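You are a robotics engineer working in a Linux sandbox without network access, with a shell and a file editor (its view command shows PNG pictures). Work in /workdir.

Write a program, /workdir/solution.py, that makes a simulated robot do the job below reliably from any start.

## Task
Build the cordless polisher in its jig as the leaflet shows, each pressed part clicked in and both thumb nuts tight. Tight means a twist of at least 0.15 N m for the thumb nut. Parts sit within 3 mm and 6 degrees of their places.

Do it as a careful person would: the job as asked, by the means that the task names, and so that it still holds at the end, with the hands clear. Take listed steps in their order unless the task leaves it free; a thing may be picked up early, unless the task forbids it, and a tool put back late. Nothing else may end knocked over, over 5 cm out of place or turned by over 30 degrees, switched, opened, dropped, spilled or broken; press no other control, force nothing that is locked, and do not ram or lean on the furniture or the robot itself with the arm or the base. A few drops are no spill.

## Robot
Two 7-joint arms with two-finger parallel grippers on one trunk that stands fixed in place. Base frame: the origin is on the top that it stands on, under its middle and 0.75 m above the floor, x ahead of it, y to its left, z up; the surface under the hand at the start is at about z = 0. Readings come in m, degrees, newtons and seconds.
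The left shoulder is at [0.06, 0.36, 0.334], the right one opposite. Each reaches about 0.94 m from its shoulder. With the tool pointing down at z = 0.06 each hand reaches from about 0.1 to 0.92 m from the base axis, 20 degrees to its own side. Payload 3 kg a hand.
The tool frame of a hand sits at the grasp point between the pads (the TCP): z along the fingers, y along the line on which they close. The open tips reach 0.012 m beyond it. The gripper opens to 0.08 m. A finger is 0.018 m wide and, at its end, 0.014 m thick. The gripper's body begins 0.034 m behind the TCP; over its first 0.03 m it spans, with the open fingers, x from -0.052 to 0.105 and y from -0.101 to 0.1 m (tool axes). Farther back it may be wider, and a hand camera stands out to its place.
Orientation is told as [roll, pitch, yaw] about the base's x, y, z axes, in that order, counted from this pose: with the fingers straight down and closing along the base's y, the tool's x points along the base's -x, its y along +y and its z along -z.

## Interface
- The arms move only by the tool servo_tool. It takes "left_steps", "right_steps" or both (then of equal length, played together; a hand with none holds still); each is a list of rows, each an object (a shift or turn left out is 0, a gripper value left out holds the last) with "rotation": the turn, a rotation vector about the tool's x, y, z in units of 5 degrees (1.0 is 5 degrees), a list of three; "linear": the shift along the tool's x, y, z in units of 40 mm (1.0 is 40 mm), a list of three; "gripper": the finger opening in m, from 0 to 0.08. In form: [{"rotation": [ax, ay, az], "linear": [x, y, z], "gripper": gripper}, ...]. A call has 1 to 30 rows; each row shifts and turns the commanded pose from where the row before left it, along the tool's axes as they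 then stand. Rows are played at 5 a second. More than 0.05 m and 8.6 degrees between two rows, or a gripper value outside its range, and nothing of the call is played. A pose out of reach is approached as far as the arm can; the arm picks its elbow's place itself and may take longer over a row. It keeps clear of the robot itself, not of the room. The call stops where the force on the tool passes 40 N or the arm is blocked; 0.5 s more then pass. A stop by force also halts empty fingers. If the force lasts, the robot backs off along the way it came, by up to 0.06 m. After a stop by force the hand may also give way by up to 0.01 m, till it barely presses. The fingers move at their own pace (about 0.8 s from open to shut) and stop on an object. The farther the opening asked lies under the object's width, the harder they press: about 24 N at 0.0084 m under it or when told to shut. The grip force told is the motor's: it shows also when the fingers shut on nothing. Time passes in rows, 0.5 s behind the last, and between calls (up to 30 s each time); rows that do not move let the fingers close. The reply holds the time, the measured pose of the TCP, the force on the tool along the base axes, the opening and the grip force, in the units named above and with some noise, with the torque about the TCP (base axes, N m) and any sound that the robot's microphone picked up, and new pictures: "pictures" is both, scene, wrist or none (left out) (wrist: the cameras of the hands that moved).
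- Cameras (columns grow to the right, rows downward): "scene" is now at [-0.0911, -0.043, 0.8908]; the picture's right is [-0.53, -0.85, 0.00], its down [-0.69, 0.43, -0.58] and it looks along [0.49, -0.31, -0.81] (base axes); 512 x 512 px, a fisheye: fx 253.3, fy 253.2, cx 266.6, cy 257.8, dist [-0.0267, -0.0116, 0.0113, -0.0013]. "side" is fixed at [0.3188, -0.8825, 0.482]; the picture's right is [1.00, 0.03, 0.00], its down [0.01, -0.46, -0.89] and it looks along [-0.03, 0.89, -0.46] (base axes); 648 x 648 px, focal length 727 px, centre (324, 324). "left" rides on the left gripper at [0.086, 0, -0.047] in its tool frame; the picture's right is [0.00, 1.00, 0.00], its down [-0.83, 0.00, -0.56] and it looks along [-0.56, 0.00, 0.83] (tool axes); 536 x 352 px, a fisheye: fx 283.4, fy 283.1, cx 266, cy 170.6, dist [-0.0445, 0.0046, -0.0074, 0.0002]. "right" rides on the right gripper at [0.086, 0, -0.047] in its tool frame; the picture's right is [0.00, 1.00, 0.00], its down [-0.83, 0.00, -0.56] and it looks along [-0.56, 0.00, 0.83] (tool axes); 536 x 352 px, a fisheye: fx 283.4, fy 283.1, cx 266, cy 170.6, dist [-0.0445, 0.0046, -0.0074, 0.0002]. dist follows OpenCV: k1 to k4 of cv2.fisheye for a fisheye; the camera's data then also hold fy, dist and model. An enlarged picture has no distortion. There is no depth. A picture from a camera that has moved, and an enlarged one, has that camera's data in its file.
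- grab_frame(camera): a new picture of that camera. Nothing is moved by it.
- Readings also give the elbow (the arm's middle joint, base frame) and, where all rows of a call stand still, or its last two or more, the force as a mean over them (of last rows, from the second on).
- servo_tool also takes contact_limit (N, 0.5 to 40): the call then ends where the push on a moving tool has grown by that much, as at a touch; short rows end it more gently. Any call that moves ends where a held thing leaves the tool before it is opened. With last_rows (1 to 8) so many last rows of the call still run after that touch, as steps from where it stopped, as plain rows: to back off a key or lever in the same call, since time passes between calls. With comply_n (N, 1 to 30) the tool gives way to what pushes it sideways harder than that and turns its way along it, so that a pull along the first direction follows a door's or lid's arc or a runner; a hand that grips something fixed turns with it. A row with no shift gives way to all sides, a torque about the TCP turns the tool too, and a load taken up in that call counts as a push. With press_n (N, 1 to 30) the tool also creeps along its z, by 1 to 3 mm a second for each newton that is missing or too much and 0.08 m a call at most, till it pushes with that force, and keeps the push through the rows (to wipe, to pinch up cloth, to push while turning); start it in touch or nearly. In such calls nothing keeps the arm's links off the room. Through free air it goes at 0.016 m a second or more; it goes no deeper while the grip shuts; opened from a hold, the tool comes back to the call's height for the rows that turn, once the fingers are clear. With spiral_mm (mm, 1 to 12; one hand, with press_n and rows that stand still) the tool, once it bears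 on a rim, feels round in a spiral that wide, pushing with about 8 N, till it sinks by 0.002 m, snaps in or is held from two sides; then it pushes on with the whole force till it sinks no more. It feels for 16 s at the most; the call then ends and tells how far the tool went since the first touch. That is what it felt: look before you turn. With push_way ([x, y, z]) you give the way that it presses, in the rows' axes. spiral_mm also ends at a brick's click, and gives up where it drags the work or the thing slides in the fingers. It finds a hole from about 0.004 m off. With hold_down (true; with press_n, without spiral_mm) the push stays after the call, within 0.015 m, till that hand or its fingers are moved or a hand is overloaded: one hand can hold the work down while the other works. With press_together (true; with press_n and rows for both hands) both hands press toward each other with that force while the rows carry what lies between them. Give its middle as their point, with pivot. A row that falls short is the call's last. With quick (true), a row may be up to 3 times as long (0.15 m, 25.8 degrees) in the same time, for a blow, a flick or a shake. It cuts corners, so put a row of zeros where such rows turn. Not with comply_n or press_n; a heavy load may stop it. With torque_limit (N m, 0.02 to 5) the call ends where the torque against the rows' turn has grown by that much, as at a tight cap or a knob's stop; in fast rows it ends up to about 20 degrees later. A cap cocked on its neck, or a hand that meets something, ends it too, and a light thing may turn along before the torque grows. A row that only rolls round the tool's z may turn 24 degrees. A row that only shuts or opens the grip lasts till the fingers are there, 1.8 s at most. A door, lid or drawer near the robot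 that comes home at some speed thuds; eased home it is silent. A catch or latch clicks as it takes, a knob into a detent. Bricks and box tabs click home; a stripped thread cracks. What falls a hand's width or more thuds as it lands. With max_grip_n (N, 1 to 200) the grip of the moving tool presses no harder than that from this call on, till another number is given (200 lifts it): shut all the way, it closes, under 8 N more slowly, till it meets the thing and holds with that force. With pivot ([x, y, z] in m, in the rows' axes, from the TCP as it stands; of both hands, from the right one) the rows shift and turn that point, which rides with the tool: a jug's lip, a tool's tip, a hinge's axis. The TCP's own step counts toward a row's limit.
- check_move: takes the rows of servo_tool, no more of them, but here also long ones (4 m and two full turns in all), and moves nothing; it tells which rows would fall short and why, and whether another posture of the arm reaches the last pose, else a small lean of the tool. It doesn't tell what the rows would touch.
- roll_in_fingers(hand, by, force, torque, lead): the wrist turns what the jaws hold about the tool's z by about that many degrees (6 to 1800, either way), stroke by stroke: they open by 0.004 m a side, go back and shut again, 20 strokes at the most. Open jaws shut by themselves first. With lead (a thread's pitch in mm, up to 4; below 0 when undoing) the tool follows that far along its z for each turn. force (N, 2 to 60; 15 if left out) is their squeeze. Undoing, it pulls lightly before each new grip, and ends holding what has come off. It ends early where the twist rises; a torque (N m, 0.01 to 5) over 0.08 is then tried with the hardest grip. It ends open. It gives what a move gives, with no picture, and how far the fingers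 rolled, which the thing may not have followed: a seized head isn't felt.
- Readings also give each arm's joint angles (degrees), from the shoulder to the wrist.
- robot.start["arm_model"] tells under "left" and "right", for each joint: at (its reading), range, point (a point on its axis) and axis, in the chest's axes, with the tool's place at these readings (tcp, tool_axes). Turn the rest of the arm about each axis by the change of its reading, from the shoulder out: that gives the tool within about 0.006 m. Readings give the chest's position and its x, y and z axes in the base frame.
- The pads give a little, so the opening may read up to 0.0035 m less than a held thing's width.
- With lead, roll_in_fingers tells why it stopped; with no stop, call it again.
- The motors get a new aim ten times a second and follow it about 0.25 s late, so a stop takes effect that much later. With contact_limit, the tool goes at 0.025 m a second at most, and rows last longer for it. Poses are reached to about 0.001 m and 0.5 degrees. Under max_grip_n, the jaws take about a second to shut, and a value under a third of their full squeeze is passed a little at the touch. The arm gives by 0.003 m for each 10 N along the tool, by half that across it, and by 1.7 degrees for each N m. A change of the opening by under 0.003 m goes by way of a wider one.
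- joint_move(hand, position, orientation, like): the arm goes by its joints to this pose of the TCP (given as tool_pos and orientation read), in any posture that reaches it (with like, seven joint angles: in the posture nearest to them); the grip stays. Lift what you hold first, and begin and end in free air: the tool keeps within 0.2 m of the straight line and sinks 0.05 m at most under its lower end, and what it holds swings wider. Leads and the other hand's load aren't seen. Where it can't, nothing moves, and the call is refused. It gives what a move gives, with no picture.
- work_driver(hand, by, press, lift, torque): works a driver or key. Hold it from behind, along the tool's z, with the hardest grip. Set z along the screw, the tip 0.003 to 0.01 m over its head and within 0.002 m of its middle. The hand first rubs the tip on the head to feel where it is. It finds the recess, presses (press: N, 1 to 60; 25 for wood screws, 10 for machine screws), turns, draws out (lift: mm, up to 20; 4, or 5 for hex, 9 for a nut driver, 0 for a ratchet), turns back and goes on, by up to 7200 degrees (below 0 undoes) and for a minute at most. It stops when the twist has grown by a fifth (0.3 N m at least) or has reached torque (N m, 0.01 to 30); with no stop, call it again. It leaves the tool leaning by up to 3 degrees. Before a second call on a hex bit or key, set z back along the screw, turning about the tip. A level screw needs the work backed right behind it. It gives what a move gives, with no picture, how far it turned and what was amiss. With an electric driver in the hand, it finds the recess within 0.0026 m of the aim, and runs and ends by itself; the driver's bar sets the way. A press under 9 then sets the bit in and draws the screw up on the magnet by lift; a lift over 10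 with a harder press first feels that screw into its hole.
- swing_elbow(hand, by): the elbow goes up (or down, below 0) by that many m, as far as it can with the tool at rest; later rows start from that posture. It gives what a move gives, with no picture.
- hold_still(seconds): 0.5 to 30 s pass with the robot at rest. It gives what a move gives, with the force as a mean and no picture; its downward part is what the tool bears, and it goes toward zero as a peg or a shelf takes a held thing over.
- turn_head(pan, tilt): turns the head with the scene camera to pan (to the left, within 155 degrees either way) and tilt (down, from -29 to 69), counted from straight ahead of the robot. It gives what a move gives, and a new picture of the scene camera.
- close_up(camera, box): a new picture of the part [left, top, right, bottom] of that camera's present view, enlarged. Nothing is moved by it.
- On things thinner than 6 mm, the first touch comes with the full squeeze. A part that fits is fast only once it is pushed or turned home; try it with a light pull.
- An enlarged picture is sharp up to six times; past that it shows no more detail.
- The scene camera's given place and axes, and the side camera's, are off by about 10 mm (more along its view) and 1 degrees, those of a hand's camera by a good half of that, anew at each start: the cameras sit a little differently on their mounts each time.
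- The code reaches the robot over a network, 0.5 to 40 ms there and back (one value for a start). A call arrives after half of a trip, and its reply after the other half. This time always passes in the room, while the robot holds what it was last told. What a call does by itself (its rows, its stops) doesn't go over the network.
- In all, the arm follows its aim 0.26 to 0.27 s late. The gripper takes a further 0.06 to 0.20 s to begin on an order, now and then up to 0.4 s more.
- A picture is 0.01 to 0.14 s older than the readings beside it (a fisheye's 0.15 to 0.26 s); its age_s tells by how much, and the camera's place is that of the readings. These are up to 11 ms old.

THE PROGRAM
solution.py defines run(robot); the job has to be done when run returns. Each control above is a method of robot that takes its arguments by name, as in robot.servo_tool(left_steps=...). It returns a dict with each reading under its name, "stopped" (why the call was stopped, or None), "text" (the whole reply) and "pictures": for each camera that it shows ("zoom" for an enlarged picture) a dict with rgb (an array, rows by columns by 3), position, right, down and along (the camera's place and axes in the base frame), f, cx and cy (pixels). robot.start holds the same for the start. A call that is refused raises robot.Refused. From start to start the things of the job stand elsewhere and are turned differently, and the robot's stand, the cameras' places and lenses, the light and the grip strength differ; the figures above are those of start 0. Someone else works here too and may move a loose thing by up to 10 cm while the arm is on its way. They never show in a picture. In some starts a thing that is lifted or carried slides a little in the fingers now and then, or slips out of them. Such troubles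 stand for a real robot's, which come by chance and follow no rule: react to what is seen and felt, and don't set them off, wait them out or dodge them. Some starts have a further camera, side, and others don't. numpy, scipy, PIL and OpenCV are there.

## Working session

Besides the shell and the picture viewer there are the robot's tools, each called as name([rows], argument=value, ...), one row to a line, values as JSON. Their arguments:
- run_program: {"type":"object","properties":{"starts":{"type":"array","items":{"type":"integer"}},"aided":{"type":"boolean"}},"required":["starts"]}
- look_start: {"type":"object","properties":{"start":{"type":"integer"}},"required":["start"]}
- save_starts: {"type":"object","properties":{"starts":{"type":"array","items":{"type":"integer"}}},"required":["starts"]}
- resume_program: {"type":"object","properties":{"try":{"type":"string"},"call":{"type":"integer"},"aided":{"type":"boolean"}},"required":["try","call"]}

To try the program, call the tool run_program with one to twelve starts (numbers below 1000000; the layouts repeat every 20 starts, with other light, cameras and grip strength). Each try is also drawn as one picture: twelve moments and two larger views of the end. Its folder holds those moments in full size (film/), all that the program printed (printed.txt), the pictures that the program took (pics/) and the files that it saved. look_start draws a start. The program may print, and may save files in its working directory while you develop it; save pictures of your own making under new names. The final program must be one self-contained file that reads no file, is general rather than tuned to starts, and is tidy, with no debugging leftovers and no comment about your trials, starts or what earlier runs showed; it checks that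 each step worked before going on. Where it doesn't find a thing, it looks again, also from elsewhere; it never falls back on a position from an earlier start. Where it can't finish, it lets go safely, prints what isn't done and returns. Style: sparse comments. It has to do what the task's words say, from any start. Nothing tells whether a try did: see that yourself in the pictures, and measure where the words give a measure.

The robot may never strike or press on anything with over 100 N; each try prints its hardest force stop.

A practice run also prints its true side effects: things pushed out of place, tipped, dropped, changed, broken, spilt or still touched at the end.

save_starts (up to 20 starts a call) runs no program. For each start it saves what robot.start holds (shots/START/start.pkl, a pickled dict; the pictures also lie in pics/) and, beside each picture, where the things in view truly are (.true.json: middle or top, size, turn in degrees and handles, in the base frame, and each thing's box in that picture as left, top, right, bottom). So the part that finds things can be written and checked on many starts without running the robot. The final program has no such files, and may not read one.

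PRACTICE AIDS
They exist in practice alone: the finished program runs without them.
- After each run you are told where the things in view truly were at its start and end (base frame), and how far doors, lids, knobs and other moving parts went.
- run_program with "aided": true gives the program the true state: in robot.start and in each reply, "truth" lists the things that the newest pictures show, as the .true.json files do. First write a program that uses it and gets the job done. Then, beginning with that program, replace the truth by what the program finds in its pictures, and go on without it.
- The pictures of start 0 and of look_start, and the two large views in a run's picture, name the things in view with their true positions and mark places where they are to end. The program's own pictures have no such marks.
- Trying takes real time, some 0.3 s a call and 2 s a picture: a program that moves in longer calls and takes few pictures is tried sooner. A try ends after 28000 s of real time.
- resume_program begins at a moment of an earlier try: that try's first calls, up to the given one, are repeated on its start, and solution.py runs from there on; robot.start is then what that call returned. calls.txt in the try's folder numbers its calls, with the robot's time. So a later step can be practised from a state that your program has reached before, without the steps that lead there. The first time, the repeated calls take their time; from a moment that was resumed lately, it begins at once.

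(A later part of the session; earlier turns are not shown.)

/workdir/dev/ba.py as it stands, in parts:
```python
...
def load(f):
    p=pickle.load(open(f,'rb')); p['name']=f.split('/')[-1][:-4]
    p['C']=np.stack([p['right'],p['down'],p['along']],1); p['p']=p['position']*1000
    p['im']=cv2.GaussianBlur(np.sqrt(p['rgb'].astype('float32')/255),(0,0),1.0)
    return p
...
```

```bash
cd /workdir; cat dev/p3_job.py
```

```text
# ---------------------------------------------------------------- the job

@dataclass(eq=False)
class Step:
    """Heights are those of the part's underside above the mat, except `tip`, which counts from that underside."""
    name: str
    kind: str
    u: float          # place along the housing
    seat: float
    entry: float      # where it would stand on the rim of its seat, or on its pin
    width: float      # between the fingers
    tip: float        # fingertips when it is held
    clicks: bool = False
    pin: Shape = None
    turns: tuple = (0, 180)   # hand's yaw against the housing when it is put in
    offset: float = 0.0       # grip along the part
    leans: tuple = (0, -8, -16)

    @property
    def height(self):
        return max(solid[:, 2].max() for solid in SHAPES[self.kind].solids)


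STEPS = [
    Step('ball bearing', 'bearing', SPINDLE_U, 4, 10, 26, 6, turns=(90, 270)),
    Step('geared spindle', 'spindle', SPINDLE_U, 4.3, 15, 8, 34, True),
    Step('spindle bush', 'bush', SPINDLE_U, 20.3, 62.3, 18, 3, pin=SPINDLE_PIN),
    Step('motor', 'motor', POCKETS['motor'][0], 4, 11, 28, 7, turns=(0,), offset=-11, leans=(-8, -16)),
    Step('switch', 'switch', POCKETS['switch'][0], 4, 11, 24, 11, True),
    Step('speed control', 'speed', POCKETS['speed'][0], 4, 11, 36, 12, True),
    Step('battery pack', 'battery', POCKETS['battery'][0], 4, 11, 38, 11),
    Step('top shell', 'lid', 0, RIM_Z, 41, 56, 9, leans=(0,)),
    Step('first thumb nut', 'nut', STUD_US[0], LID_Z, 47, 19.5, 3, pin=STUD_PIN, leans=(0,)),
    Step('second thumb nut', 'nut', STUD_US[1], LID_Z, 47, 19.5, 3, pin=STUD_PIN, leans=(0,)),
    Step('power button', 'button', POCKETS['switch'][0], 38, 47, 17, 3, True, STEM_PIN),
    Step('speed wheel', 'wheel', POCKETS['speed'][0], 38, 47, 16, 3, True, STEM_PIN),
    Step('balance ring', 'ring', SPINDLE_U, LID_Z, 62.3, 32, 3, pin=SPINDLE_PIN),
    Step('backing plate', 'plate', SPINDLE_U, 50, 62.3, 50, 8, True, SPINDLE_PIN),
    Step('polishing pad', 'pad', SPINDLE_U, 71, 77, 56, 8, True, PLATE_PIN),
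]
JIG = np.vstack([fill(274, 56, RIM_Z, step=4), fill(164, 78, 12, step=4), fill(298, 34, 12, step=4)]
                + [circle(3, 47, u) for u in STUD_US])
HOVER = 85.0
LIKELY = 0.55


def bulk(kind):
    """Points on the upper side of a part."""
    shape = SHAPES[kind]
    points = np.vstack([shape.face, *shape.solids] + [rim[::3, :3] for rim in shape.rims])
    return np.vstack([points, fill(274, 56, 24, step=5)]) if kind == 'lid' else points


class Job:
    def __init__(self, robot):
        self.link = Link(robot)
        self.arms = [Arm(self.link, hand) for hand in ('left', 'right')]
        self.arm = None
        self.sightings = {kind: [] for kind in SHAPES}
        self.fixtures = []
        self.done = []
        self.held = self.home = None

    @property
    def mat(self):
        return self.arm.housing[2, 3]

    def seat(self, step):
        return self.arm.housing @ flat([step.u, 0, step.seat])

    # -------------------------------------------------------- getting about

    def use(self, arm):
        if arm is not self.arm:
            if self.arm:
                self.arm.rise(300)
                self.arm.park()
            self.arm = arm
            arm.come(330)
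        elif abs(arm.reading('joint angles')[[2, 4]]).max() > 25:
            arm.rise(160)
            arm.come(200)

    def safe_height(self, below=TIP):
        tallest = max([60] + [step.seat + step.height for step in self.done])
        return 6 + tallest + 12 + below if self.arm.housing is None else self.mat + tallest + 12 + below

    def way_to(self, goal, below=TIP):
        z, here = self.safe_height(below), self.arm.tool
        way = [at_height(here, z)] * int(here[2, 3] < z - 3) + [at_height(goal, z)] * int(goal[2, 3] < z - 3)
        return way + [goal]

    # -------------------------------------------------------- finding things

    def begin(self):
        left, right = self.arms
        for arm in self.arms:
            arm.rise(420)
        right.park()
        guess = self.first_glance()
        for arm in self.arms:
            self.use(arm)
            self.measure_housing(guess)
            guess = arm.housing
            for u in (60, 190, 320):
                self.survey(u, 0, SHAPES)

    def first_glance(self):
        for pan, tilt in ((0, 67), (-30, 60), (30, 60), (0, 50)):
            guess = spot_housing(View(self.link('turn_head', pan=pan, tilt=tilt)['pictures']['scene']))
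            if guess is not None:
                return guess
        raise Trouble('the lower shell was not found')

    def outward(self, housing):
        """The housing's middle, with x along it toward this arm's side."""
        return housing @ flat([0, 0, 0], 0 if housing[1, 0] * self.arm.side > 0 else 180)

    def measure_housing(self, guess):
        arm, views, poses = self.arm, [], []
        stations = [(60, -90, 0), (-60, 0, -22), (60, 0, 15), (-60, 90, 0)]
        for i, (u, turn, lean) in enumerate(stations + [(0, turn + 20, lean) for _, turn, lean in stations]):
            line = self.outward(guess)
            target = apply(line, [u, 0, 12])
            axes = hand_pose(target, heading(line) + turn * arm.side, lean)[:3, :3]
            goal = pose(target - axes @ (CAMERA_AT + 185 * CAMERA_AXES[:, 2]), axes)
            if not arm.reaches([goal]):
                continue
            arm.move(goal, rest=2)
            tag('cal')  #DEV
            view = arm.look(target, 78)
            T, support = find_housing(view, guess)
            log('cal view', desc(T), round(support, 2))  #DEV
            if support > 0.4:
                views.append(view)
                poses.append(T)
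                guess = T
            if len(views) >= 4:
                mount, housing, supports = calibrate(views, poses)
                log('CAL', arm.hand, mount, desc(housing), np.array(supports))  #DEV
                if min(supports) > 0.4:
                    beside = np.vstack([fill(200, 6, 0, step=4) + [0, v, 0] for v in (-50, 50)])
                    arm.white = np.median(np.vstack([view.colours(apply(housing, beside)) for view in views]), 0)
                    arm.mount, arm.housing = mount, housing
                    return
                del views[np.argmin(supports)], poses[np.argmin(supports)]
        raise Trouble(f'the {arm.hand} camera could not measure the lower shell')

    def survey(self, u, v, kinds):
        """Looks out along the mat from a place given against the housing."""
        line = self.outward(self.arm.housing)
        goal = hand_pose(apply(line, [u, v, 185]), heading(line))
        if self.arm.reaches([goal]):
            self.arm.move(goal, rest=2)
            self.search_here(kinds)

    def search_here(self, kinds, floors=None):
        tag('survey')  #DEV
        view = self.arm.look_around()
        origin, ahead = view.camera[:3, 3], -self.arm.tool[:3, 0] * [1, 1, 0]
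        for kind in kinds:
            for floor in floors or [self.mat]:
                middle = origin * [1, 1, 0] + ahead * 0.55 * origin[2] + floor * UP
                for merit, T in find(view, kind, middle, 0.7 * origin[2]):
                    self.remember(kind, merit, T)

    def remember(self, kind, merit, T):
        if merit < LIKELY or any(np.hypot(*(T - self.seat(step))[:2, 3]) < 12 for step in self.done):
            return
        known = self.sightings[kind]
        same = [k for k in known if np.hypot(*(k[1] - T)[:2, 3]) < 12]
        if all(merit > k[0] for k in same):
            self.forget(kind, T)
            self.sightings[kind] = sorted(self.sightings[kind] + [(merit, T)], key=lambda k: -k[0])

    def forget(self, kind, T):
        self.sightings[kind] = [k for k in self.sightings[kind] if np.hypot(*(k[1] - T)[:2, 3]) >= 12]

    def wanted(self, kind):
        return [T for _, T in self.sightings[kind][:sum(s.kind == kind and s not in self.done for s in STEPS)]]

    def locate(self, step):
        """Where the part was last seen; failing that, it is looked for from here and then all over."""
        if not self.sightings[step.kind]:
            self.arm.move(at_height(self.arm.tool, 200), rest=2)
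            self.search_here([step.kind], [self.mat, 0])
        for arm in sorted(self.arms, key=lambda arm: arm is not self.arm):
            for u, v in ((60, 0), (190, 0), (320, 0), (400, 0), (130, 70), (260, 70), (260, -60), (130, -60)):
                if not self.sightings[step.kind]:
                    self.use(arm)
                    self.survey(u, v * arm.side, [step.kind])
        if not self.sightings[step.kind]:
            raise Trouble(f'the {step.name} was not found')
        return min(self.wanted(step.kind), key=lambda T: np.linalg.norm((T - self.seat(step))[:2, 3]))

    def inspect(self, step, T):
        """A close look at a loose part. Gives its exact pose, or None if it is not there."""
        shape, radius = SHAPES[step.kind], np.hypot(*bulk(step.kind)[:, :2].T).max()
        tag('inspect', step.kind)  #DEV
        view = self.arm.look(T[:3, 3] + step.height / 2 * UP, min(radius, 60) + step.height / 3 + 12)
        found = find(view, step.kind, T[:3, 3], 15, T)
        log('   inspect', [(round(m, 2), desc(T)) for m, T in found[:1]], [round(m, 2) for m, T in found[1:3]])  #DEV
        self.forget(step.kind, T)
        if not found or found[0][0] < LIKELY:
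            return None
        self.sightings[step.kind].insert(0, (1.0, found[0][1]))
        return found[0][1]

    # -------------------------------------------------------- picking up

    def obstacles(self, T):
        points = [apply(self.arm.housing, JIG)] + self.fixtures
        points += [apply(self.seat(step), bulk(step.kind)) for step in self.done]
        points += [apply(other, bulk(kind)) for kind in SHAPES for other in self.wanted(kind)
                   if np.hypot(*(other - T)[:2, 3]) > 12]
        points = np.vstack(points)
        return points[np.hypot(*(points - T[:3, 3])[:, :2].T) < 150]

    def placing_turn(self, step):
        arm, along = self.arm, heading(self.arm.housing)
        if step.kind == 'nut':
            return self.stroke_start(step) - along
        return min(step.turns, key=lambda turn: abs(arm.side * arm.unwound(along + turn) - 120))

    def grasp(self, step, T, yaw, lean):
        height = step.tip + TIP * np.cos(np.radians(lean)) + 9 * abs(np.sin(np.radians(lean)))
        return hand_pose(apply(T, [step.offset, 0, height]), yaw, lean)

    def plan(self, step, T):
        """The best grasp that is free and in reach, as (yaw, lean, opening), or None."""
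        arm, points, options = self.arm, self.obstacles(T), []
        period = SHAPES[step.kind].period
        yaws = heading(T) + self.placing_turn(step) + np.arange(0, 360, period) if period else np.arange(0, 360, 15)
        for yaw, lean, spare in product(yaws, step.leans, (14, 8)):
            tool = self.grasp(step, T, yaw, lean)
            room = clearance(tool, step.width + spare, points)
            twist = arm.side * arm.unwound(yaw) - arm.bearing(T[:3, 3])
            outreach = apply(tool, [[105, 0, -40], [0, 101, -40], [0, -101, -40]])[:, 0].max() - arm.housing[0, 3]
            if room > 1 and -105 < twist < 195:
                cost = max(0, 7 - room) + abs(lean) / 4 + abs(twist - 50) / 50 + (14 - spare) / 3 + max(0, outreach - 110) / 20
                options.append((cost, yaw, lean, step.width + spare))
        for margin in (3, 0):
            tried = set()
            for _, yaw, lean, opening in sorted(options):
                if (yaw, lean) not in tried and len(tried) < 30:
                    tried.add((yaw, lean))
                    tool = self.grasp(step, T, yaw, lean)
                    about = [moved(tool, margin * np.array(d)) for d in ((-1, 1, -0.5), (-1, -1, -0.5))]
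                    if arm.reaches(self.way_to(moved(tool, HOVER * UP)) + [tool] + about):
                        log('   plan', round(arm.unwound(yaw), 1), lean, opening, 'margin', margin, 'tried', len(tried), 'room %.1f' % clearance(tool, opening, points))  #DEV
                        return yaw, lean, opening
        return None

    def approach(self, step):
        """Brings a hand over the part. Gives the part's pose, the grasp and the opening."""
        for _ in range(6):
            T = self.locate(step)
            for arm in sorted(self.arms, key=lambda a: -np.linalg.norm(T[:2, 3] - a.foot) - 150 * (a is self.arm)):
                self.use(arm)
                choice = self.plan(step, T)
                if choice:
                    break
            else:
                raise Trouble(f'the {step.name} cannot be reached')
            yaw, lean, opening = choice
            arm.move(*self.way_to(moved(self.grasp(step, T, yaw, lean), HOVER * UP)), opening=opening, rest=2)
            seen = self.inspect(step, T)
            if seen is None:
                continue
            period = SHAPES[step.kind].period
            turned = wrap(heading(seen) - heading(T), period) if period else 0
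            if np.linalg.norm((seen - T)[:3, 3]) < 4 and abs(turned) < 5:
                seen = flat(seen[:3, 3], heading(T) + turned)
                return seen, self.grasp(step, seen, yaw + turned, lean), opening
        raise Trouble(f'the {step.name} was not where it had been seen')

    def pick(self, step):
        T, tool, opening = self.approach(step)
        arm = self.arm
        above = moved(tool, (min(step.height - step.tip, 14) + 3) * UP)
        arm.move(above, step=25)
        arm.settle(above, within=0.6)
        if arm.descend(tool[2, 3], 5, 4) and arm.tool[2, 3] > tool[2, 3] + 2:
            raise Trouble(f'the fingers met something on their way to the {step.name}')
        arm.grip(0)
        log('   grip', (arm.tool - tool)[:3, 3], 'gap %.1f' % arm.gap, arm.reading('gripper_force'))  #DEV
        self.forget(step.kind, T)
        if not arm.holds(step.width):
            arm.grip(opening)
            raise Trouble(f'the fingers did not close on the {step.name}')
        T = flat(T[:3, 3], arm.angles(arm.tool)[0] - self.placing_turn(step))
        self.held, self.home = np.linalg.inv(arm.tool) @ T, arm.tool
        self.held[1, 3] = 0
        if step.kind == 'spindle':
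            self.fixtures.append(apply(T, circle(12, 10)))
        arm.rise(self.safe_height(tool[2, 3] - T[2, 3]), gently=15)

    # -------------------------------------------------------- putting in

    def check_hold(self, step):
        """Looks how the part sits between the fingers."""
        arm = self.arm
        if not arm.holds(step.width):
            raise Trouble(f'the {step.name} is no longer held properly')
        tag('hold', step.kind, self.held)  #DEV
        view = arm.picture(arm.lens['cx'], 400, 115)
        T, support = fit([view], SHAPES[step.kind], view.tool @ self.held, [2, 0.3, 2, 0.3, 3, 0.5], axes=view.tool[:3, :3])
        D = np.linalg.inv(view.tool) @ T  #DEV
        log('   hold', round(support, 2), (D - self.held)[:3, 3], Rot.from_matrix(D[:3, :3] @ self.held[:3, :3].T).as_rotvec(degrees=True), DEV.truth(step, arm.tool @ self.held))  #DEV

    def aim(self, step):
        """Looks where exactly the part has to go."""
        arm, seat = self.arm, self.seat(step)
        if step.pin:
            foot = at_height(seat, self.mat)
            tag('pin', step.kind, foot)  #DEV
            T, support = fit([arm.look(foot[:3, 3] + (step.entry - 5) * UP, 25)], step.pin, foot, [2, 2, 0, 0, 0, 0])
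            log('   pin', round(support, 2), (T - foot)[:3, 3], T[:2, 3])  #DEV
            return moved(seat, (T - foot)[:3, 3]) if support > 0.5 else seat
        if step.kind != 'lid':
            tag('seat', step.kind, arm.housing)  #DEV
            self.refit(arm.look(seat[:3, 3], 50))
        return self.seat(step)

    def refit(self, view):
        T, support = fit([view], HOUSING, self.arm.housing, [1, 1, 0, 0, 0, 0.1], (1.2, 0.8, 0.5, 0.5))
        log('   housing', round(support, 2), desc(T))  #DEV
        if support > 0.3:
            self.arm.housing = T

    def insert(self, step):
        arm, below = self.arm, np.linalg.norm(self.held[:3, 3])
        hand = np.linalg.inv(self.held)
        goal = self.seat(step) @ hand
        arm.move(*self.way_to(at_height(goal, max(self.mat + step.entry + HOVER, self.safe_height(below))), below), rest=2)
        self.check_hold(step)
        goal = self.aim(step) @ hand

        def level(height):
            return goal[2, 3] + height - step.seat

        def height():
            return arm.tool[2, 3] - level(0)
        above = at_height(goal, level(step.entry + 3.5))
        arm.move(above, step=25)
        arm.settle(above, apply(self.held, [[u, 0, 0] for u in ((110, -124) if step.kind == 'lid' else (0,))]))
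        lowest = max(step.seat - 2.5, RIM_Z + 0.8 - step.tip)
        inside = max(step.entry - 4, lowest)
        arm.descend(level(inside), 4)
        log('   entry %.1f' % (height() - step.entry), arm.reading('force'))  #DEV
        if height() > inside + 1.5:
            arm.play([{}] * 5, press_n=6, spiral_mm=3)
            log('   SPIRAL %.1f' % (height() - step.entry), (arm.tool - goal)[:2, 3])  #DEV
        if height() > step.entry - 2:
            raise Trouble(f'the {step.name} did not go in')
        if step.kind != 'nut':
            arm.descend(level(max(step.seat + 4, lowest)), 6, 3)
            arm.descend(level(lowest), 8)
        log('   seat %.1f' % (height() - step.seat), arm.reading('force'), (arm.tool - goal)[:2, 3])  #DEV
        return height() - step.seat

    def release(self, step):
        self.arm.grip(step.width + 9)
        self.held = None
        self.arm.rise(self.mat + step.seat + step.height + TIP + 8, gently=10)

    def tamp(self, step, limits=(6, 14, 22), until=lambda: True):
        """Presses a part home with the closed fingertips. Gives how high it then stands over its seat."""
        arm, top = self.arm, apply(self.seat(step), [70 * (step.kind == 'lid'), 0, step.height + TIP])
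        opening = 10 if step.kind in ('bush', 'ring') else 0
        goal = hand_pose(top + 8 * UP, heading(arm.housing) + 90 * round((arm.angles(arm.tool)[0] - heading(arm.housing)) / 90))
        if np.linalg.norm((arm.tool - goal)[:2, 3]) > 20:
            arm.move(*self.way_to(goal), opening=opening)
        else:
            arm.move(goal, opening=opening, rest=3)
        for limit in limits:
            arm.descend(top[2] - 5, limit)
            proud = arm.tool[2, 3] - top[2]
            log('   tamp', step.kind, limit, '%.1f' % proud, arm.reading('force'))  #DEV
            if proud < 0.8 and until():
                break
        arm.rise(goal[2, 3])
        return proud

    def confirm(self, step):
        """Looks whether the part sits in its place."""
        arm, seat = self.arm, self.seat(step)
        goal = moved(arm.tool, (seat[:3, 3] + (step.height + HOVER) * UP - arm.tool[:3, 3]))
        arm.move(*self.way_to(goal), opening=50, rest=2)
        tag('placed', step.kind, seat)  #DEV
        view = arm.look(seat[:3, 3] + step.height / 2 * UP, 65 if step.kind in ('lid', 'battery') else 45)
        T, support = fit([view], SHAPES[step.kind], seat, [1, 1, 1, 0, 0, 0.5 * bool(SHAPES[step.kind].period)])
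        log('   placed', round(support, 2), (T - seat)[:3, 3], '%.2f' % wrap(heading(T) - heading(seat)), 'app %.2f' % appearance(view, step.kind, T))  #DEV
        if step.kind == 'battery':
            self.refit(view)

    # -------------------------------------------------------- thumb nuts

    def stroke_start(self, step):
        arm = self.arm
        return arm.side * arm.bearing(self.seat(step)[:3, 3]) + (190 if arm.side > 0 else 100)

    def regrip(self, step, stud, yaw, tip, opening):
        """Lets go of the nut, turns back clear of the stems beside it and takes hold again."""
        arm = self.arm
        back = yaw - arm.angles(arm.tool)[0]
        arm.play([{'gripper': (step.width + 6.5) / 1000}, {}] + arm.plumb(arm.tool[2, 3] - self.mat - 62, 10) + roll(-back))
        goal = hand_pose(np.r_[stud, self.mat + tip + TIP], yaw)
        arm.play(arm.rows([goal]) + [{}, {'gripper': opening / 1000}])

    def screw(self, step):
        arm, stud, start = self.arm, (self.arm.tool @ self.held)[:2, 3], self.stroke_start(step)
        arm.play([{}] * 4, press_n=4, comply_n=2)
        for _ in range(3):
            for stroke in range(10):
                if stroke:
                    self.regrip(step, stud, start, 42, step.width - 5)
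                stopped = arm.play(roll(280, 0.8 if stroke else 1.2), torque_limit=0.1)
                log('   stroke', stroke, stopped, arm.tool[:3, 3], round(arm.angles(arm.tool)[0]), 'gap %.1f' % arm.gap, arm.reading('gripper_force'), DEV.truth(step, self.seat(step)))  #DEV
                if stopped:
                    break
            self.regrip(step, stud, heading(self.outward(arm.housing)) + 30, 39.5, 0)
            reply = self.link('roll_in_fingers', hand=arm.hand, by=120, force=24, torque=0.22, lead=1.0)
            log('   roll', reply['stopped'], [l for l in reply['text'].splitlines() if 'rolled' in l or 'stopped' in l])  #DEV
            if 'rose to the torque' in reply['text']:
                return
            self.regrip(step, stud, start, 42, step.width - 5)
        raise Trouble(f'the {step.name} did not get tight')

    # -------------------------------------------------------- the steps

    def missing_clicks(self):
        return sum(step.clicks for step in self.done) - self.link.snaps + self.link.pops

    def tops(self):
        """The uppermost part of each stack that has a click in it."""
        stacks = [[s for s in self.done if s.u == u and s.clicks] for u in (SPINDLE_U, 0, -27)]
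        return [stack[-1] for stack in stacks if stack]

    def build(self, step):
        self.pick(step)
        proud = self.insert(step)
        if step.kind == 'nut':
            self.screw(step)
        self.release(step)
        self.done.append(step)
        if step.kind != 'nut' and (proud > 1 or step.clicks and self.missing_clicks() > 0):
            self.tamp(step, until=lambda: not step.clicks or self.missing_clicks() <= 0)
        self.confirm(step)
        for top in self.tops():
            if self.missing_clicks() > 0:
                self.tamp(top, (6, 14), lambda: self.missing_clicks() <= 0)
        log('   missing clicks', self.missing_clicks())  #DEV

    def recover(self, step):
        """Frees the hand: a part that it still holds goes back to where it came from."""
        arm = self.arm
        if self.held is not None and arm.gap > 3 and arm.reading('gripper_force') > 3:
            below = np.linalg.norm(self.held[:3, 3]) + 10
            arm.rise(self.safe_height(below), gently=20)
            arm.move(*self.way_to(moved(self.home, 20 * UP), below))
            arm.descend(self.home[2, 3] - 3, 4, 3)
            self.remember(step.kind, 1.0, flat(apply(arm.tool, self.held[:3, 3]), heading(arm.tool @ self.held)))
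        self.held = None
        arm.grip(max(arm.gap + 6, step.width + 9))
        arm.rise(self.safe_height(), gently=20)

    def run(self):
        if not DEV.restore(self):  #DEV
          self.begin()
        for step in STEPS:
            if step in self.done: continue  #DEV
            DEV.save(self, step)  #DEV
            for tries_left in (3, 2, 1, 0):
                try:
                    self.build(step)
                    break
                except Trouble as trouble:
                    print(f'{step.name}: {trouble}')
                    self.recover(step)
                    if not tries_left or step in self.done:
                        raise


def roll(angle, lead=0.0):
    """Rows that turn the tool clockwise about its own axis while it advances by `lead`."""
    count = int(np.ceil(abs(angle) / 23.9))
    return [{'rotation': [0, 0, angle / count / 5], 'linear': [0, 0, lead / count / 40]} for _ in range(count)]


def run(robot):
    job = Job(robot)
    try:
        job.run()
    except Trouble as trouble:
        print('Stopped:', trouble)
        print('Not done:', ', '.join(step.name for step in STEPS if step not in job.done))
    if job.arm:
        job.arm.rise(250)
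```

```bash
cd /workdir; ls runs | tail -30; ls runs/021_start3 runs/021_start3/film; cat runs/021_start3/printed.txt | cut -c1-220
```

```text
003_start0
004_start0
005_start0
006_start0
007_start0
008_start0
009_start0
010_start0
011_start1
011_start2
011_start3
011_start4
011_start5
011_start6
011_start7
011_start8
012_start0
013_start0
014_start0
015_start0
016_start0
017_start0
018_start0
019_start0
020_start0
021_start1
021_start2
021_start3
021_start4
runs/021_start3:
calls.txt
film
film.png
pics
printed.txt
solution.py
states.pkl
views.pkl

runs/021_start3/film:
00_0s.png
01_20s.png
02_63s.png
03_100s.png
04_150s.png
05_198s.png
06_259s.png
07_322s.png
08_403s.png
09_499s.png
10_621s.png
11_731s.png
  14 cal view [271.79 -27.95   8.69] 89.73 0.82
  20 cal view [274.22 -28.19   8.29] 89.83 0.75
  24 cal view [274.48 -30.14   9.44] 89.85 0.76
  29 cal view [272.5  -32.37   8.71] 89.85 0.88
  29 CAL left [-2.7  -1.16  2.86 -0.02  0.14 -0.11] [272.09 -30.15   5.89] 90.02 [0.82 0.74 0.77 0.88]
  93 cal view [270.46 -33.05  12.45] 90.34 0.86
 100 cal view [274.78 -34.13  11.11] 90.13 0.82
 104 cal view [275.18 -30.06  13.1 ] 90.31 0.75
 110 cal view [273.58 -27.08  12.77] 90.21 0.93
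 110 CAL right [ 2.74 -2.94  6.47 -0.22  0.05  0.3 ] [271.91 -29.98   5.86] 90.02 [0.86 0.82 0.76 0.92]
 152 == ball bearing call 50
 152    seen {'bearing': [(0.95, [307, 155])], 'spindle': [(0.92, [232, 155])], 'bush': [(0.94, [228, 215])], 'motor': [(0.64, [229, 280])], 'switch': [(0.94, [307, 270])], 'speed': [(0.98, [307, 215])], 'battery': [(0.7
 169    plan 45.0 0 40 margin 3 tried 1 room 10.7
 172    inspect [(1.0, '[307.34 155.26   5.86] 0.00')] [1.0, np.float64(0.1)]
 176    settle 2 [0.1  0.62 0.16]
 178    grip [-0.24 -0.66 -0.36] gap 24.9 23.6
 184    hold 0.95 [0.04 0.07 0.06] [ 0.01  0.07 -0.05] TRUE-off [ 0.44  0.02 -0.37] yaw 45.0 tilt 0
 184    housing 0.87 [272.06 -30.12   5.86] 90.05
 190    settle 5 [-0.18 -0.77 -0.2 ]
 191    entry -0.2 [0.2 0.  0. ]
 197    STOP servo_tool stopped in row 5 (right hand): it sank and bears again, or is held from two sides; the commanded pose is now the measured one
 197    SPIRAL -2.4 [-1.09 -1.19]
 197    seat 3.6 [0.3 0.9 0.1] [-1.09 -1.19]
 203    tamp bearing 6 0.1 [-0.2 -0.8  0.4]
 205    placed 0.87 [-0.11 -0.19 -0.54] 0.00 app 1.00
 205    missing clicks 0
 205 == geared spindle call 78
 205    plan 120.0 0 22 margin 3 tried 1 room 37.2
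 208    inspect [(0.9, '[232.55 154.27   5.86] 0.00')] [0.9, 0.47]
 213    settle 5 [0.51 0.77 0.06]
 215    grip [-0.05  0.73  0.24] gap 7.5 24.2
 219    hold 0.92 [-1.21  0.01  0.59] [ 0.12  2.91 -0.  ] TRUE-off [-0.5   1.29 -0.16] yaw -120.0 tilt 0
 219    housing 0.74 [272.68 -30.24   5.86] 90.20
 222    settle 3 [ 0.13 -0.22 -0.1 ]
 224    entry -0.4 [-0.6  0.   0.6]
 224    *** heard: snap
 227    STOP servo_tool stopped in row 5 (right hand): it sank and bears again, or is held from two sides; the commanded pose is now the measured one
 227    SPIRAL -10.8 [ 0.17 -0.31]
 228    seat -0.1 [-0.9 -1.   4.5] [ 0.17 -0.31]
 232    placed 0.85 [ 0.06  1.23 -1.62] 0.00 app 1.00
 232    missing clicks 0
 232 == spindle bush call 104
 232    plan 120.0 0 32 margin 3 tried 1 room 6.2
 234    inspect [(0.98, '[227.24 215.07   5.86] 0.00')] [0.98, np.float64(0.11)]
 239    settle 4 [ 0.74 -0.33  0.16]
 241    grip [-0.84 -0.17  0.54] gap 17.1 23.8
 244    hold 0.93 [-2.49 -0.02  0.7 ] [ 0.09 -0.67 -0.06] TRUE-off [-0.33  0.7   0.64] yaw -92.0 tilt 0
 244    pin 0.83 [0.03 0.1  0.  ] [272.32  79.86]
 246    settle 1 [0.3  0.09 0.4 ]
 248    entry -1.7 [0.7 0.1 2.6]
 254    STOP servo_tool stopped in row 5 (right hand): it sank and bears again, or is held from two sides; the commanded pose is now the measured one
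 254    SPIRAL -42.3 [-1.22 -0.64]
 255    seat -0.4 [-1.1 -1.5  5.2] [-1.22 -0.54]
 259    placed 0.85 [-1.15  0.93 -0.5 ] 0.00 app 1.00
 259    missing clicks 0
 259 == motor call 127
 259    plan 89.3 -8 42 margin 3 tried 1 room 11.6
 261    inspect [(0.52, '[229.16 280.33   5.86] 87.38')] [0.43, 0.42]
 263    plan 90.5 -16 42 margin 3 tried 2 room 6.3
 268    inspect [(0.6, '[227.36 284.29   0.  ] 89.78')] [0.49, 0.47]
 271    settle 2 [0.11 0.51 0.31]
 274    grip [0.78 0.11 1.29] gap 27.3 24.1
 278    hold 0.43 [ 4.28  0.46 -3.23] [-0.    2.82 -1.25] TRUE-off [-0.29 -4.42  6.24] yaw -90.0 tilt 1
 278    housing 0.75 [271.86 -30.03   5.86] 90.34
 283    settle 5 [-0.09 -0.31  0.16]
 285    entry -3.2 [ 0.7 -0.2 -1. ]
 286    seat 2.6 [-0.7  0.4 -1. ] [-0.71 -0.29]
 291    tamp motor 6 5.3 [-1.4 -0.7  0.3]
 293    tamp motor 14 0.1 [-0.3 -0.3  1.9]
 295    placed 0.78 [-0.29 -0.71  1.05] 0.47 app 0.84
 295    missing clicks 0
 295 == switch call 161
 295    plan 90.6 0 38 margin 3 tried 1 room 14.2
 297    inspect [(0.94, '[307.26 270.54   5.86] 90.56')] [0.94, 0.38]
 303    settle 5 [-0.02 -0.33 -0.64]
 305    grip [-0.46  0.56  0.14] gap 23.5 24.1
 310    hold 0.94 [ 0.15 -0.01  0.1 ] [-0.03  2.19 -0.02] TRUE-off [ 0.63 -0.35 -0.26] yaw -89.0 tilt 0
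 310    housing 0.83 [271.69 -29.66   5.86] 90.31
 315    settle 5 [ 0.27 -0.29 -0.8 ]
 316    entry -3.8 [-0.1  0.   0.4]
 316    *** heard: snap
 318    seat 0.3 [-0.3 -0.4  1.9] [-0.57  0.49]
 322    placed 0.89 [-0.43 -0.86  1.09] -0.15 app 1.00
 322    missing clicks 0
 322 == speed control call 188
 322    plan 90.3 0 50 margin 3 tried 1 room 31.1
 324    inspect [(0.87, '[307.62 215.11   5.86] 90.38')] [0.87, 0.38]
 327    settle 2 [-0.05  0.46  0.86]
 330    grip [0.58 1.69 0.34] gap 35.2 23.9
 334    hold 0.96 [-0.02  0.15 -0.09] [-0.06  1.61  0.03] TRUE-off [-0.04 -0.14  0.54] yaw -90.0 tilt 0
 334    housing 0.68 [271.53 -29.63   5.86] 90.13
 336    settle 1 [ 0.04 -0.   -1.01]
 338    entry -0.4 [-0.6  0.1  0.8]
 338    *** heard: snap
 341    STOP servo_tool stopped in row 5 (right hand): it sank and bears again, or is held from two sides; the commanded pose is now the measured one
 341    SPIRAL -7.1 [ 0.9  -0.35]
 342    seat -0.1 [-0.8 -2.4  5.6] [ 1.   -0.35]
 346    placed 0.89 [ 0.71 -0.19 -0.06] 0.22 app 1.00
 346    missing clicks 0
 346 == battery pack call 209
 346    plan 89.2 0 52 margin 3 tried 1 room 18.0
 350    inspect [(0.7, '[302.46 355.53   5.86] 89.95')] [0.7, 0.51]
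 353    settle 2 [-0.24 -0.14 -0.14]
 356    grip [-1.26 -0.33 -1.56] gap 37.6 23.8
 361    hold 0.99 [-0.97  0.02  0.62] [ 0.12  0.17 -0.13] TRUE-off [ 0.06 -0.01  0.34] yaw -90.0 tilt 0
 361    housing 0.36 [272.23 -30.     5.86] 90.30
 366    settle 4 [-0.33 -0.41  0.5 ]
 367    entry -2.4 [-0.4  0.2 -1.1]
 373    STOP servo_tool stopped in row 5 (right hand): it sank and bears again, or is held from two sides; the commanded pose is now the measured one
 373    SPIRAL -6.6 [-0.35 -0.67]
 374    seat 0.1 [-0.6  0.2  4.3] [ 0.15 -0.47]
 378    placed 0.77 [ 0.02  1.23 -1.21] -0.33 app 1.00
 378    housing 0.5 [272.05 -30.65   5.86] 90.18
 378    missing clicks 0
 378 == top shell call 233
 378    seen {'bearing': [], 'spindle': [], 'bush': [], 'motor': [], 'switch': [], 'speed': [], 'battery': [], 'lid': [(0.81, [316, -328])], 'nut': [(1.0, [227, -210]), (1.0, [227, -265]), (0.65, [229, 149])], 'button': 
 386    plan -90.0 0 70 margin 3 tried 1 room 8.7
 388    inspect [(0.85, '[ 316.33 -327.64    5.89] 90.05')] [0.85, 0.85]
 392    settle 2 [-0.69  0.03  0.39]
 395    grip [1.47 0.44 1.31] gap 55.5 24.4
 399    hold 0.99 [ 0.76 -0.07 -0.44] [ 0.06  0.09 -0.15] TRUE-off [0.12 0.05 0.  ] yaw -90.0 tilt 0
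 404    settle 5 [-0.51  0.6   0.59  0.38  0.6   0.59]
 405    entry -3.7 [ 0.1  0.6 -1.3]
 409    seat -0.1 [-1.   1.8  4.7] [ 0.89 -0.8 ]
 413    placed 0.77 [ 0.8  -0.48  0.53] -0.03 app 1.00
 413    missing clicks 0
 413 == first thumb nut call 260
 413    plan -105.0 0 33.5 margin 3 tried 1 room 8.5
 415    inspect [(0.89, '[ 227.2  -210.37    5.89] 0.00')] [0.88, 0.32]
 418    settle 2 [-0.24 -0.08  0.89]
 420    grip [ 0.4  -0.03 -0.59] gap 17.8 23.4
 426    hold 0.88 [ 0.74 -0.04 -0.07] [ 0.   -0.8  -0.04] TRUE-off [-0.24 -0.36 -0.3 ] yaw 65.0 tilt 1
 426    pin 0.96 [ 0.16 -1.23  0.  ] [272.24  -0.18]
 428    settle 1 [ 0.06 -0.25 -1.6 ]
 431    entry -4.2 [-0.4  1.2  0.1]
 431    seat 5.8 [-0.4  1.2  0.1] [0.38 1.77]
 435    stroke 0 False [271.9   1.7  62.6] -240 gap 17.8 23.5 TRUE-off [-0.08 -0.05  5.11] yaw 144.0 tilt 0
 444    stroke 1 False [271.9   1.5  58.5] -240 gap 17.9 12.4 TRUE-off [-0.08 -0.05  4.11] yaw -128.0 tilt 0
 452    stroke 2 False [271.7   2.4  59.8] -240 gap 17.7 11.8 TRUE-off [-0.08  0.95  4.11] yaw -37.0 tilt 0
 460    stroke 3 False [272.    1.7  58.8] -240 gap 18.0 11.8 TRUE-off [-0.08  0.95  3.11] yaw 52.0 tilt 0
 469    stroke 4 False [272.5   1.5  58.6] -240 gap 18.0 12.1 TRUE-off [ 0.92 -0.05  2.11] yaw 142.0 tilt 0
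 477    stroke 5 False [273.1   1.1  59.3] -240 gap 17.9 12.9 TRUE-off [ 0.92 -0.05  1.11] yaw -128.0 tilt 0
 486    stroke 6 False [272.5   1.2  59.5] -240 gap 17.8 12.3 TRUE-off [ 0.92 -0.05  1.11] yaw -38.0 tilt 0
 495    stroke 7 True [271.7   2.3  59.5] -230 gap 17.9 12.1 TRUE-off [ 0.92 -0.05  0.11] yaw 62.0 tilt 0
 516    roll the twist at the wrist rose to the torque asked for ['fingers rolled: 83.0', 'stopped: the twist at the wrist rose to the torque asked for']
 520    placed 0.88 [0.56 0.75 0.46] 0.00 app 1.00
 520    missing clicks 0
 520 == second thumb nut call 305
 523    plan -120.0 0 33.5 margin 3 tried 1 room 10.8
 526    inspect [(0.9, '[ 227.27 -265.21    5.89] 0.00')] [0.89, 0.35]
 528    settle 1 [-0.06  0.48 -0.61]
 530    grip [ 0.13  0.31 -0.09] gap 17.5 24.1
 537    hold 0.89 [0.31 0.11 0.1 ] [ 0.01 -0.21 -0.07] TRUE-off [-0.36  0.12  0.2 ] yaw 54.0 tilt 1
 537    pin 0.96 [-1.15  0.37  0.  ] [ 270.97 -153.77]
 540    settle 2 [0.09 0.21 0.2 ]
 541    entry -3.8 [ 1.4  0.3 -2.1]
 541    seat 6.2 [ 1.4  0.3 -2.1] [0.35 0.18]
 546    stroke 0 False [ 271.  -154.1   63. ] -247 gap 17.5 24.6 TRUE-off [-1.12  0.15  5.11] yaw 135.0 tilt 0
 554    stroke 1 False [ 271.8 -154.3   60.4] -248 gap 17.9 12.4 TRUE-off [-0.12 -0.85  4.11] yaw -136.0 tilt 0
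 562    stroke 2 False [ 271.7 -154.    59.4] -248 gap 17.8 12.2 TRUE-off [-0.12  0.15  4.11] yaw -45.0 tilt 0
 571    stroke 3 False [ 271.1 -153.6   59.4] -248 gap 17.9 11.9 TRUE-off [-1.12  0.15  3.11] yaw 44.0 tilt 0
 579    stroke 4 False [ 271.2 -154.2   59.4] -248 gap 18.0 12.1 TRUE-off [-1.12  0.15  2.11] yaw 135.0 tilt 0
 588    stroke 5 False [ 271.1 -154.    60.2] -248 gap 18.0 12.3 TRUE-off [-1.12  0.15  2.11] yaw -135.0 tilt 0
 596    stroke 6 False [ 271.3 -154.    59.4] -248 gap 18.0 12.5 TRUE-off [-1.12  0.15  1.11] yaw -45.0 tilt 0
 605    stroke 7 True [ 271.2 -153.8   59.7] -244 gap 17.7 12.2 TRUE-off [-1.12  0.15  0.11] yaw 49.0 tilt 0
 621    roll the twist at the wrist rose to the torque asked for ['fingers rolled: 11.0', 'stopped: the twist at the wrist rose to the torque asked for']
 624    placed 0.96 [-0.93  0.98  0.63] 0.00 app 1.00
 624    missing clicks 0
 624 == power button call 352
 624    plan -165.0 0 31 margin 3 tried 1 room 10.5
 628    inspect [(0.76, '[ 209.21 -120.09    5.89] 0.00')] [0.76, 0.33]
 630    settle 1 [-0.59  0.07  1.09]
 632    grip [ 0.29 -0.01  0.01] gap 15.9 23.5
 637    hold 0.94 [ 0.43 -0.01 -0.57] [ 0.09 -0.97  0.03] TRUE-off [ 0.45 -0.56 -0.3 ] yaw -15.0 tilt 1
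 637    pin 1.0 [-0.07  0.18  0.  ] [272.02 -56.97]
 639    settle 1 [-0.25 -0.19 -0.3 ]
 639    *** heard: pop
 641    entry -4.0 [-0.4 -0.2 -0.1]
 641    *** heard: snap
 643    seat 0.2 [-0.2 -0.8  4.7] [0.43 0.19]
 649    tamp button 6 0.6 [ 0.1 -0.6  1.9]
 651    tamp button 14 0.4 [-0.1 -0.6  2.6]
 652    tamp button 22 -0.1 [-0.7  1.2 13.8]
 654    placed 1.0 [-0.28  1.86  3.26] 0.00 app 1.00
 658    tamp spindle 6 0.1 [0.2 0.3 1.2]
 659    tamp spindle 14 0.1 [ 0.2 -0.3 -0.1]
 663    tamp speed 6 0.3 [0.2 0.3 1. ]
 665    tamp speed 14 0.3 [0.5 0.1 1.4]
 669    tamp button 6 0.6 [-0.2  0.2  2.8]
 670    tamp button 14 0.1 [-0.1  2.1 12.4]
 671    missing clicks 1
 671 == speed wheel call 389
 671    plan -195.0 0 30 margin 3 tried 1 room 12.2
 675    inspect [(0.96, '[209.32  59.9    5.86] 0.00')] [0.95, 0.0]
 678    settle 1 [ 0.    0.42 -0.04]
 680    grip [-0.82 -0.2  -0.36] gap 14.9 23.8
 686    hold 0.9 [-0.86  0.15 -0.92] [ 0.05 -1.79 -0.02] TRUE-off [ 0.37 -0.42  0.64] yaw 14.0 tilt 0
 686    pin 1.0 [ 0.19 -0.13  0.  ] [272.28 -30.28]
 690    settle 4 [0.05 0.51 0.03]
 692    entry -3.6 [0.6 0.2 0.2]
 692    *** heard: snap
 694    seat -0.3 [-1.4  1.1 -1.6] [-0.15  1.12]
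 699    tamp wheel 6 1.0 [0.5 0.3 0.1]
 701    tamp wheel 14 1.0 [-0.6  1.3  1.6]
 702    tamp wheel 22 0.7 [-0.6  2.1 17.1]
 705    placed 0.88 [-0.06  0.59  1.14] 0.00 app 1.00
 708    tamp spindle 6 0.2 [-1.2  1.7  3.4]
 710    tamp spindle 14 0.2 [ 0.4 -0.3  2.2]
 714    tamp wheel 6 1.1 [0.1 0.9 0.6]
 715    tamp wheel 14 1.1 [-0.4  0.9  1.1]
 719    tamp button 6 0.8 [-0.1 -0.1  1.6]
 721    tamp button 14 0.4 [-0.1  0.2  2.2]
 722    missing clicks 1
 722 == balance ring call 429
Traceback (most recent call last):
  File "solution.py", line 1139, in run
    job.run()
    ~~~~~~~^^
  File "solution.py", line 1121, in run
    self.build(step)
    ~~~~~~~~~~^^^^^^
  File "solution.py", line 1086, in build
    self.pick(step)
    ~~~~~~~~~^^^^^^
  File "solution.py", line 923, in pick
    T, tool, opening = self.approach(step)
                       ~~~~~~~~~~~~~^^^^^^
  File "solution.py", line 905, in approach
    choice = self.plan(step, T)
  File "solution.py", line 881, in plan
    room = clearance(tool, step.width + spare, points)
  File "solution.py", line 492, in clearance
    return float(np.min(gaps))
                 ~~~~~~^^^^^^
ValueError: zero-size array to reduction operation minimum which has no identity
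```

View /workdir/start0/pics/000_side.png

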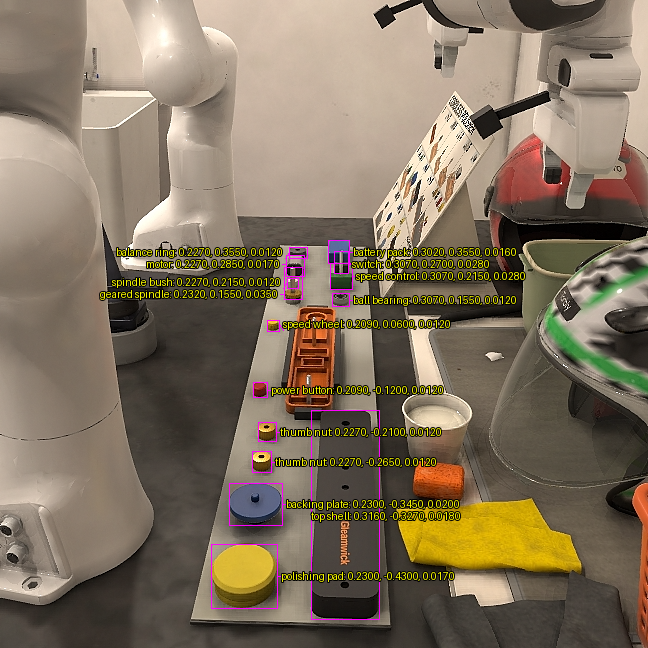

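```bash
cd /workdir; ls -la /tmp/*.pkl /tmp/t?.py; cat /tmp/t4.py; cat dev/mont.py; ls runs/006_start0 | head -80 | tr '\n' ' '
```

```text
-rw-r--r-- 1 agent agent  543 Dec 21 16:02 /tmp/ba.pkl
-rw-r--r-- 1 agent agent  350 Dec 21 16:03 /tmp/cal.pkl
-rw-r--r-- 1 agent agent  728 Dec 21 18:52 /tmp/cal2.pkl
-rw-r--r-- 1 agent agent  728 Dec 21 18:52 /tmp/cal3.pkl
-rw-r--r-- 1 agent agent 2101 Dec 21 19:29 /tmp/cal4.pkl
-rw-r--r-- 1 agent agent  693 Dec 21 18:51 /tmp/t1.py
-rw-r--r-- 1 agent agent  984 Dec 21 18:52 /tmp/t2.py
-rw-r--r-- 1 agent agent  499 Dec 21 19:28 /tmp/t3.py
-rw-r--r-- 1 agent agent 1775 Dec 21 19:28 /tmp/t4.py
import sys; sys.path.insert(0,'/workdir/dev')
from tv import *
import p1_vision as pv
out={}
for s in (1,2,3,4):
    R=recs(f'021_start{s}')
    for h in ('left','right'):
        V=[mk(r,np.zeros(6)) for r in R if r['tag'][0]=='cal' and r['hand']==h]
        P=[find_housing(v,flat([272,-30,5],90))[0] for v in V]
        m,T,q=calibrate(V,P,6); print(s,h,m,desc(T),np.array(q),[desc(fit([v],HOUSING,T,[2,2,0,0,0,1],(.8,.5,.5))[0]) for v in V] if s==4 else '')
        out[s,h]=(m,T,V)
pickle.dump({k:v[:2] for k,v in out.items()},open('/tmp/cal4.pkl','wb'))
# residual per line
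names=['out','in','c16','c13']+[f'{k}_{w}' for k in POCKETS for w in 'oi']
L=[outline(274,56,14,13),outline(268,50,11,13)[::-1],circle(16.5,10,110),circle(13.25,10,110)[::-1]]
for u,l,w in POCKETS.values(): L+=[outline(l+5.7,w+5.7,.1,11,u),outline(l+.85,w+.85,.1,11,u)[::-1]]
for n,l in zip(names,L):
    sh=Shape(lines=[l],tint=HOUSING.tint); A=[];b=[];W=[]
    for m,T,V in out.values():
        for v in V:
            M=Match(v,sh,T,.8)
            if not len(M.points): continue
            idx=[np.argmin(np.linalg.norm(sh.lines[:,:3]-p,axis=1)) for p in M.points]; t=sh.lines[idx,3:]; nrm=np.c_[t[:,1],-t[:,0],0*t[:,0]]
            f=lambda d:((v.project(apply(T,M.points+d))-M.target)*M.normal).sum(1); e=f(0)
            A.append(np.stack([(f(d*.1)-e)/.1 for d in (nrm*[1,0,0],nrm*[0,1,0],np.array([1,0,0]),UP)],1)); b.append(-e); W.append(M.weight)
    A=np.vstack(A);b=np.concatenate(b);W=np.concatenate(W);x=np.zeros(4)
    for i in range(10):
        w=W/(1+((A@x-b)/.6)**2); x=np.linalg.solve(A.T@(A*w[:,None]),A.T@(w*b))
    print(n,'du,dv,u,z',x,'inl',round(float((W*(abs(A@x-b)<1)).mean()),2))
m,T,V=out[4,'right']
mont([draw(v,HOUSING,T) for v in V],'/tmp/a.png',2,700,['']*4)
import sys,cv2,numpy as np
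def mont(files,out,cols=4,size=400,labels=None):
    ims=[]
    for i,f in enumerate(files):
        im=cv2.imread(f) if isinstance(f,str) else f
        s=size/max(im.shape[:2]); im=cv2.resize(im,None,fx=s,fy=s,interpolation=cv2.INTER_AREA)
        c=np.zeros((size,size,3),'uint8'); c[:im.shape[0],:im.shape[1]]=im[:size,:size]
        t=labels[i] if labels else (f.split('/')[-1][:-4] if isinstance(f,str) else '')
        cv2.putText(c,t,(4,14),0,.45,(0,255,255),1,cv2.LINE_AA); ims.append(c)
    while len(ims)%cols: ims.append(np.zeros_like(ims[0]))
    cv2.imwrite(out,np.vstack([np.hstack(ims[i:i+cols]) for i in range(0,len(ims),cols)]))
if __name__=='__main__':
    mont(sys.argv[4:],sys.argv[1],int(sys.argv[2]),int(sys.argv[3]))
L_button_a.pkl L_button_a.png L_button_b.pkl L_button_b.png L_nut_a.pkl L_nut_a.png L_nut_b.pkl L_nut_b.png L_pad_a.pkl L_pad_a.png L_pad_b.pkl L_pad_b.png L_plate_a.pkl L_plate_a.png L_plate_b.pkl L_plate_b.png L_sh_-170_-0.1.pkl L_sh_-170_-0.1.png L_sh_-170_0.06.pkl L_sh_-170_0.06.png L_sh_-90_-0.1.pkl L_sh_-90_-0.1.png L_sh_-90_0.06.pkl L_sh_-90_0.06.png L_sh_0_-0.1.pkl L_sh_0_-0.1.png L_sh_0_0.06.pkl L_sh_0_0.06.png L_top1_a.pkl L_top1_a.png L_top1_b.pkl L_top1_b.png L_top2_a.pkl L_top2_a.png L_top2_b.pkl L_top2_b.png L_top3_a.pkl L_top3_a.png L_top3_b.pkl L_top3_b.png L_wheel_a.pkl L_wheel_a.png L_wheel_b.pkl L_wheel_b.png R_battery_a.pkl R_battery_a.png R_battery_b.pkl R_battery_b.png R_bearing_a.pkl R_bearing_a.png R_bearing_b.pkl R_bearing_b.png R_bush_a.pkl R_bush_a.png R_bush_b.pkl R_bush_b.png R_motor_a.pkl R_motor_a.png R_motor_b.pkl R_motor_b.png R_ring_a.pkl R_ring_a.png R_ring_b.pkl R_ring_b.png R_sh_0_-0.02.pkl R_sh_0_-0.02.png R_sh_0_-0.1.pkl R_sh_0_-0.1.png R_sh_0_0.06.pkl R_sh_0_0.06.png R_sh_180_-0.02.pkl R_sh_180_-0.02.png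 R_sh_180_-0.1.pkl R_sh_180_-0.1.png R_sh_180_0.06.pkl R_sh_180_0.06.png R_sh_90_-0.02.pkl R_sh_90_-0.02.png R_sh_90_-0.1.pkl R_sh_90_-0.1.png 
```

```bash
cd /workdir; cat /tmp/t2.py; python - <<'E'
import json
d=json.load(open('shots/0/pics/000_side.true.json')) if __import__('os').path.exists('shots/0/pics/000_side.true.json') else None
import glob
print(glob.glob('shots/0/**',recursive=True))
E
```

```text
import sys; sys.path.insert(0,'/workdir/dev')
from tv import *
C=pickle.load(open('/tmp/cal2.pkl','rb'))
m,T,w=C['L']; m=m+np.r_[-(CAMERA_AXES.T@[0,0,-1])*(T[2,3]-6),0,0,0]; C['L']=(m,T,w); print(m)
pickle.dump(C,open('/tmp/cal3.pkl','wb'))
ims=[];lab=[]
for f in sorted(glob.glob('runs/006_start0/[RL]_*_[ab].pkl')):
    h,n,ab=f.split('/')[-1][:-4].split('_'); v=ld(f,C[h][0],C[h][2]); k='lid' if n[:3]=='top' else n
    t=time.time(); c=find(v,k,np.r_[TRUE[k],6]+[3,-4,0],25)
    if not c: print(v.name,'none'); continue
    T2,q=fit([v],SHAPES[k],c[0][1],[5,5,8,0,0,5*bool(SHAPES[k].period)])
    print(f'{v.name:12s}',np.array([a for a,_ in c[:4]]),c[0][1][:2,3]-TRUE[k],round(heading(c[0][1]),1),'app %.2f'%appearance(v,k,c[0][1]),'| free',T2[:3,3]-np.r_[TRUE[k],6],round(q,2),round(time.time()-t,1))
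    ims.append(draw(v,SHAPES[k],flat(np.r_[TRUE[k],6],90),crop=True)); lab.append(v.name)
mont(ims[:16],'/tmp/a.png',4,400,lab[:16]); mont(ims[16:],'/tmp/b.png',4,400,lab[16:])
['shots/0/', 'shots/0/start.pkl', 'shots/0/pics', 'shots/0/pics/000_scene.png', 'shots/0/pics/000_left.json', 'shots/0/pics/000_left.png', 'shots/0/pics/000_side.true.json', 'shots/0/pics/000_scene.json', 'shots/0/pics/000_scene.true.json', 'shots/0/pics/000_right.true.json', 'shots/0/pics/000_right.png', 'shots/0/pics/000_left.true.json', 'shots/0/pics/000_side.json', 'shots/0/pics/000_right.json', 'shots/0/pics/000_side.png']
```

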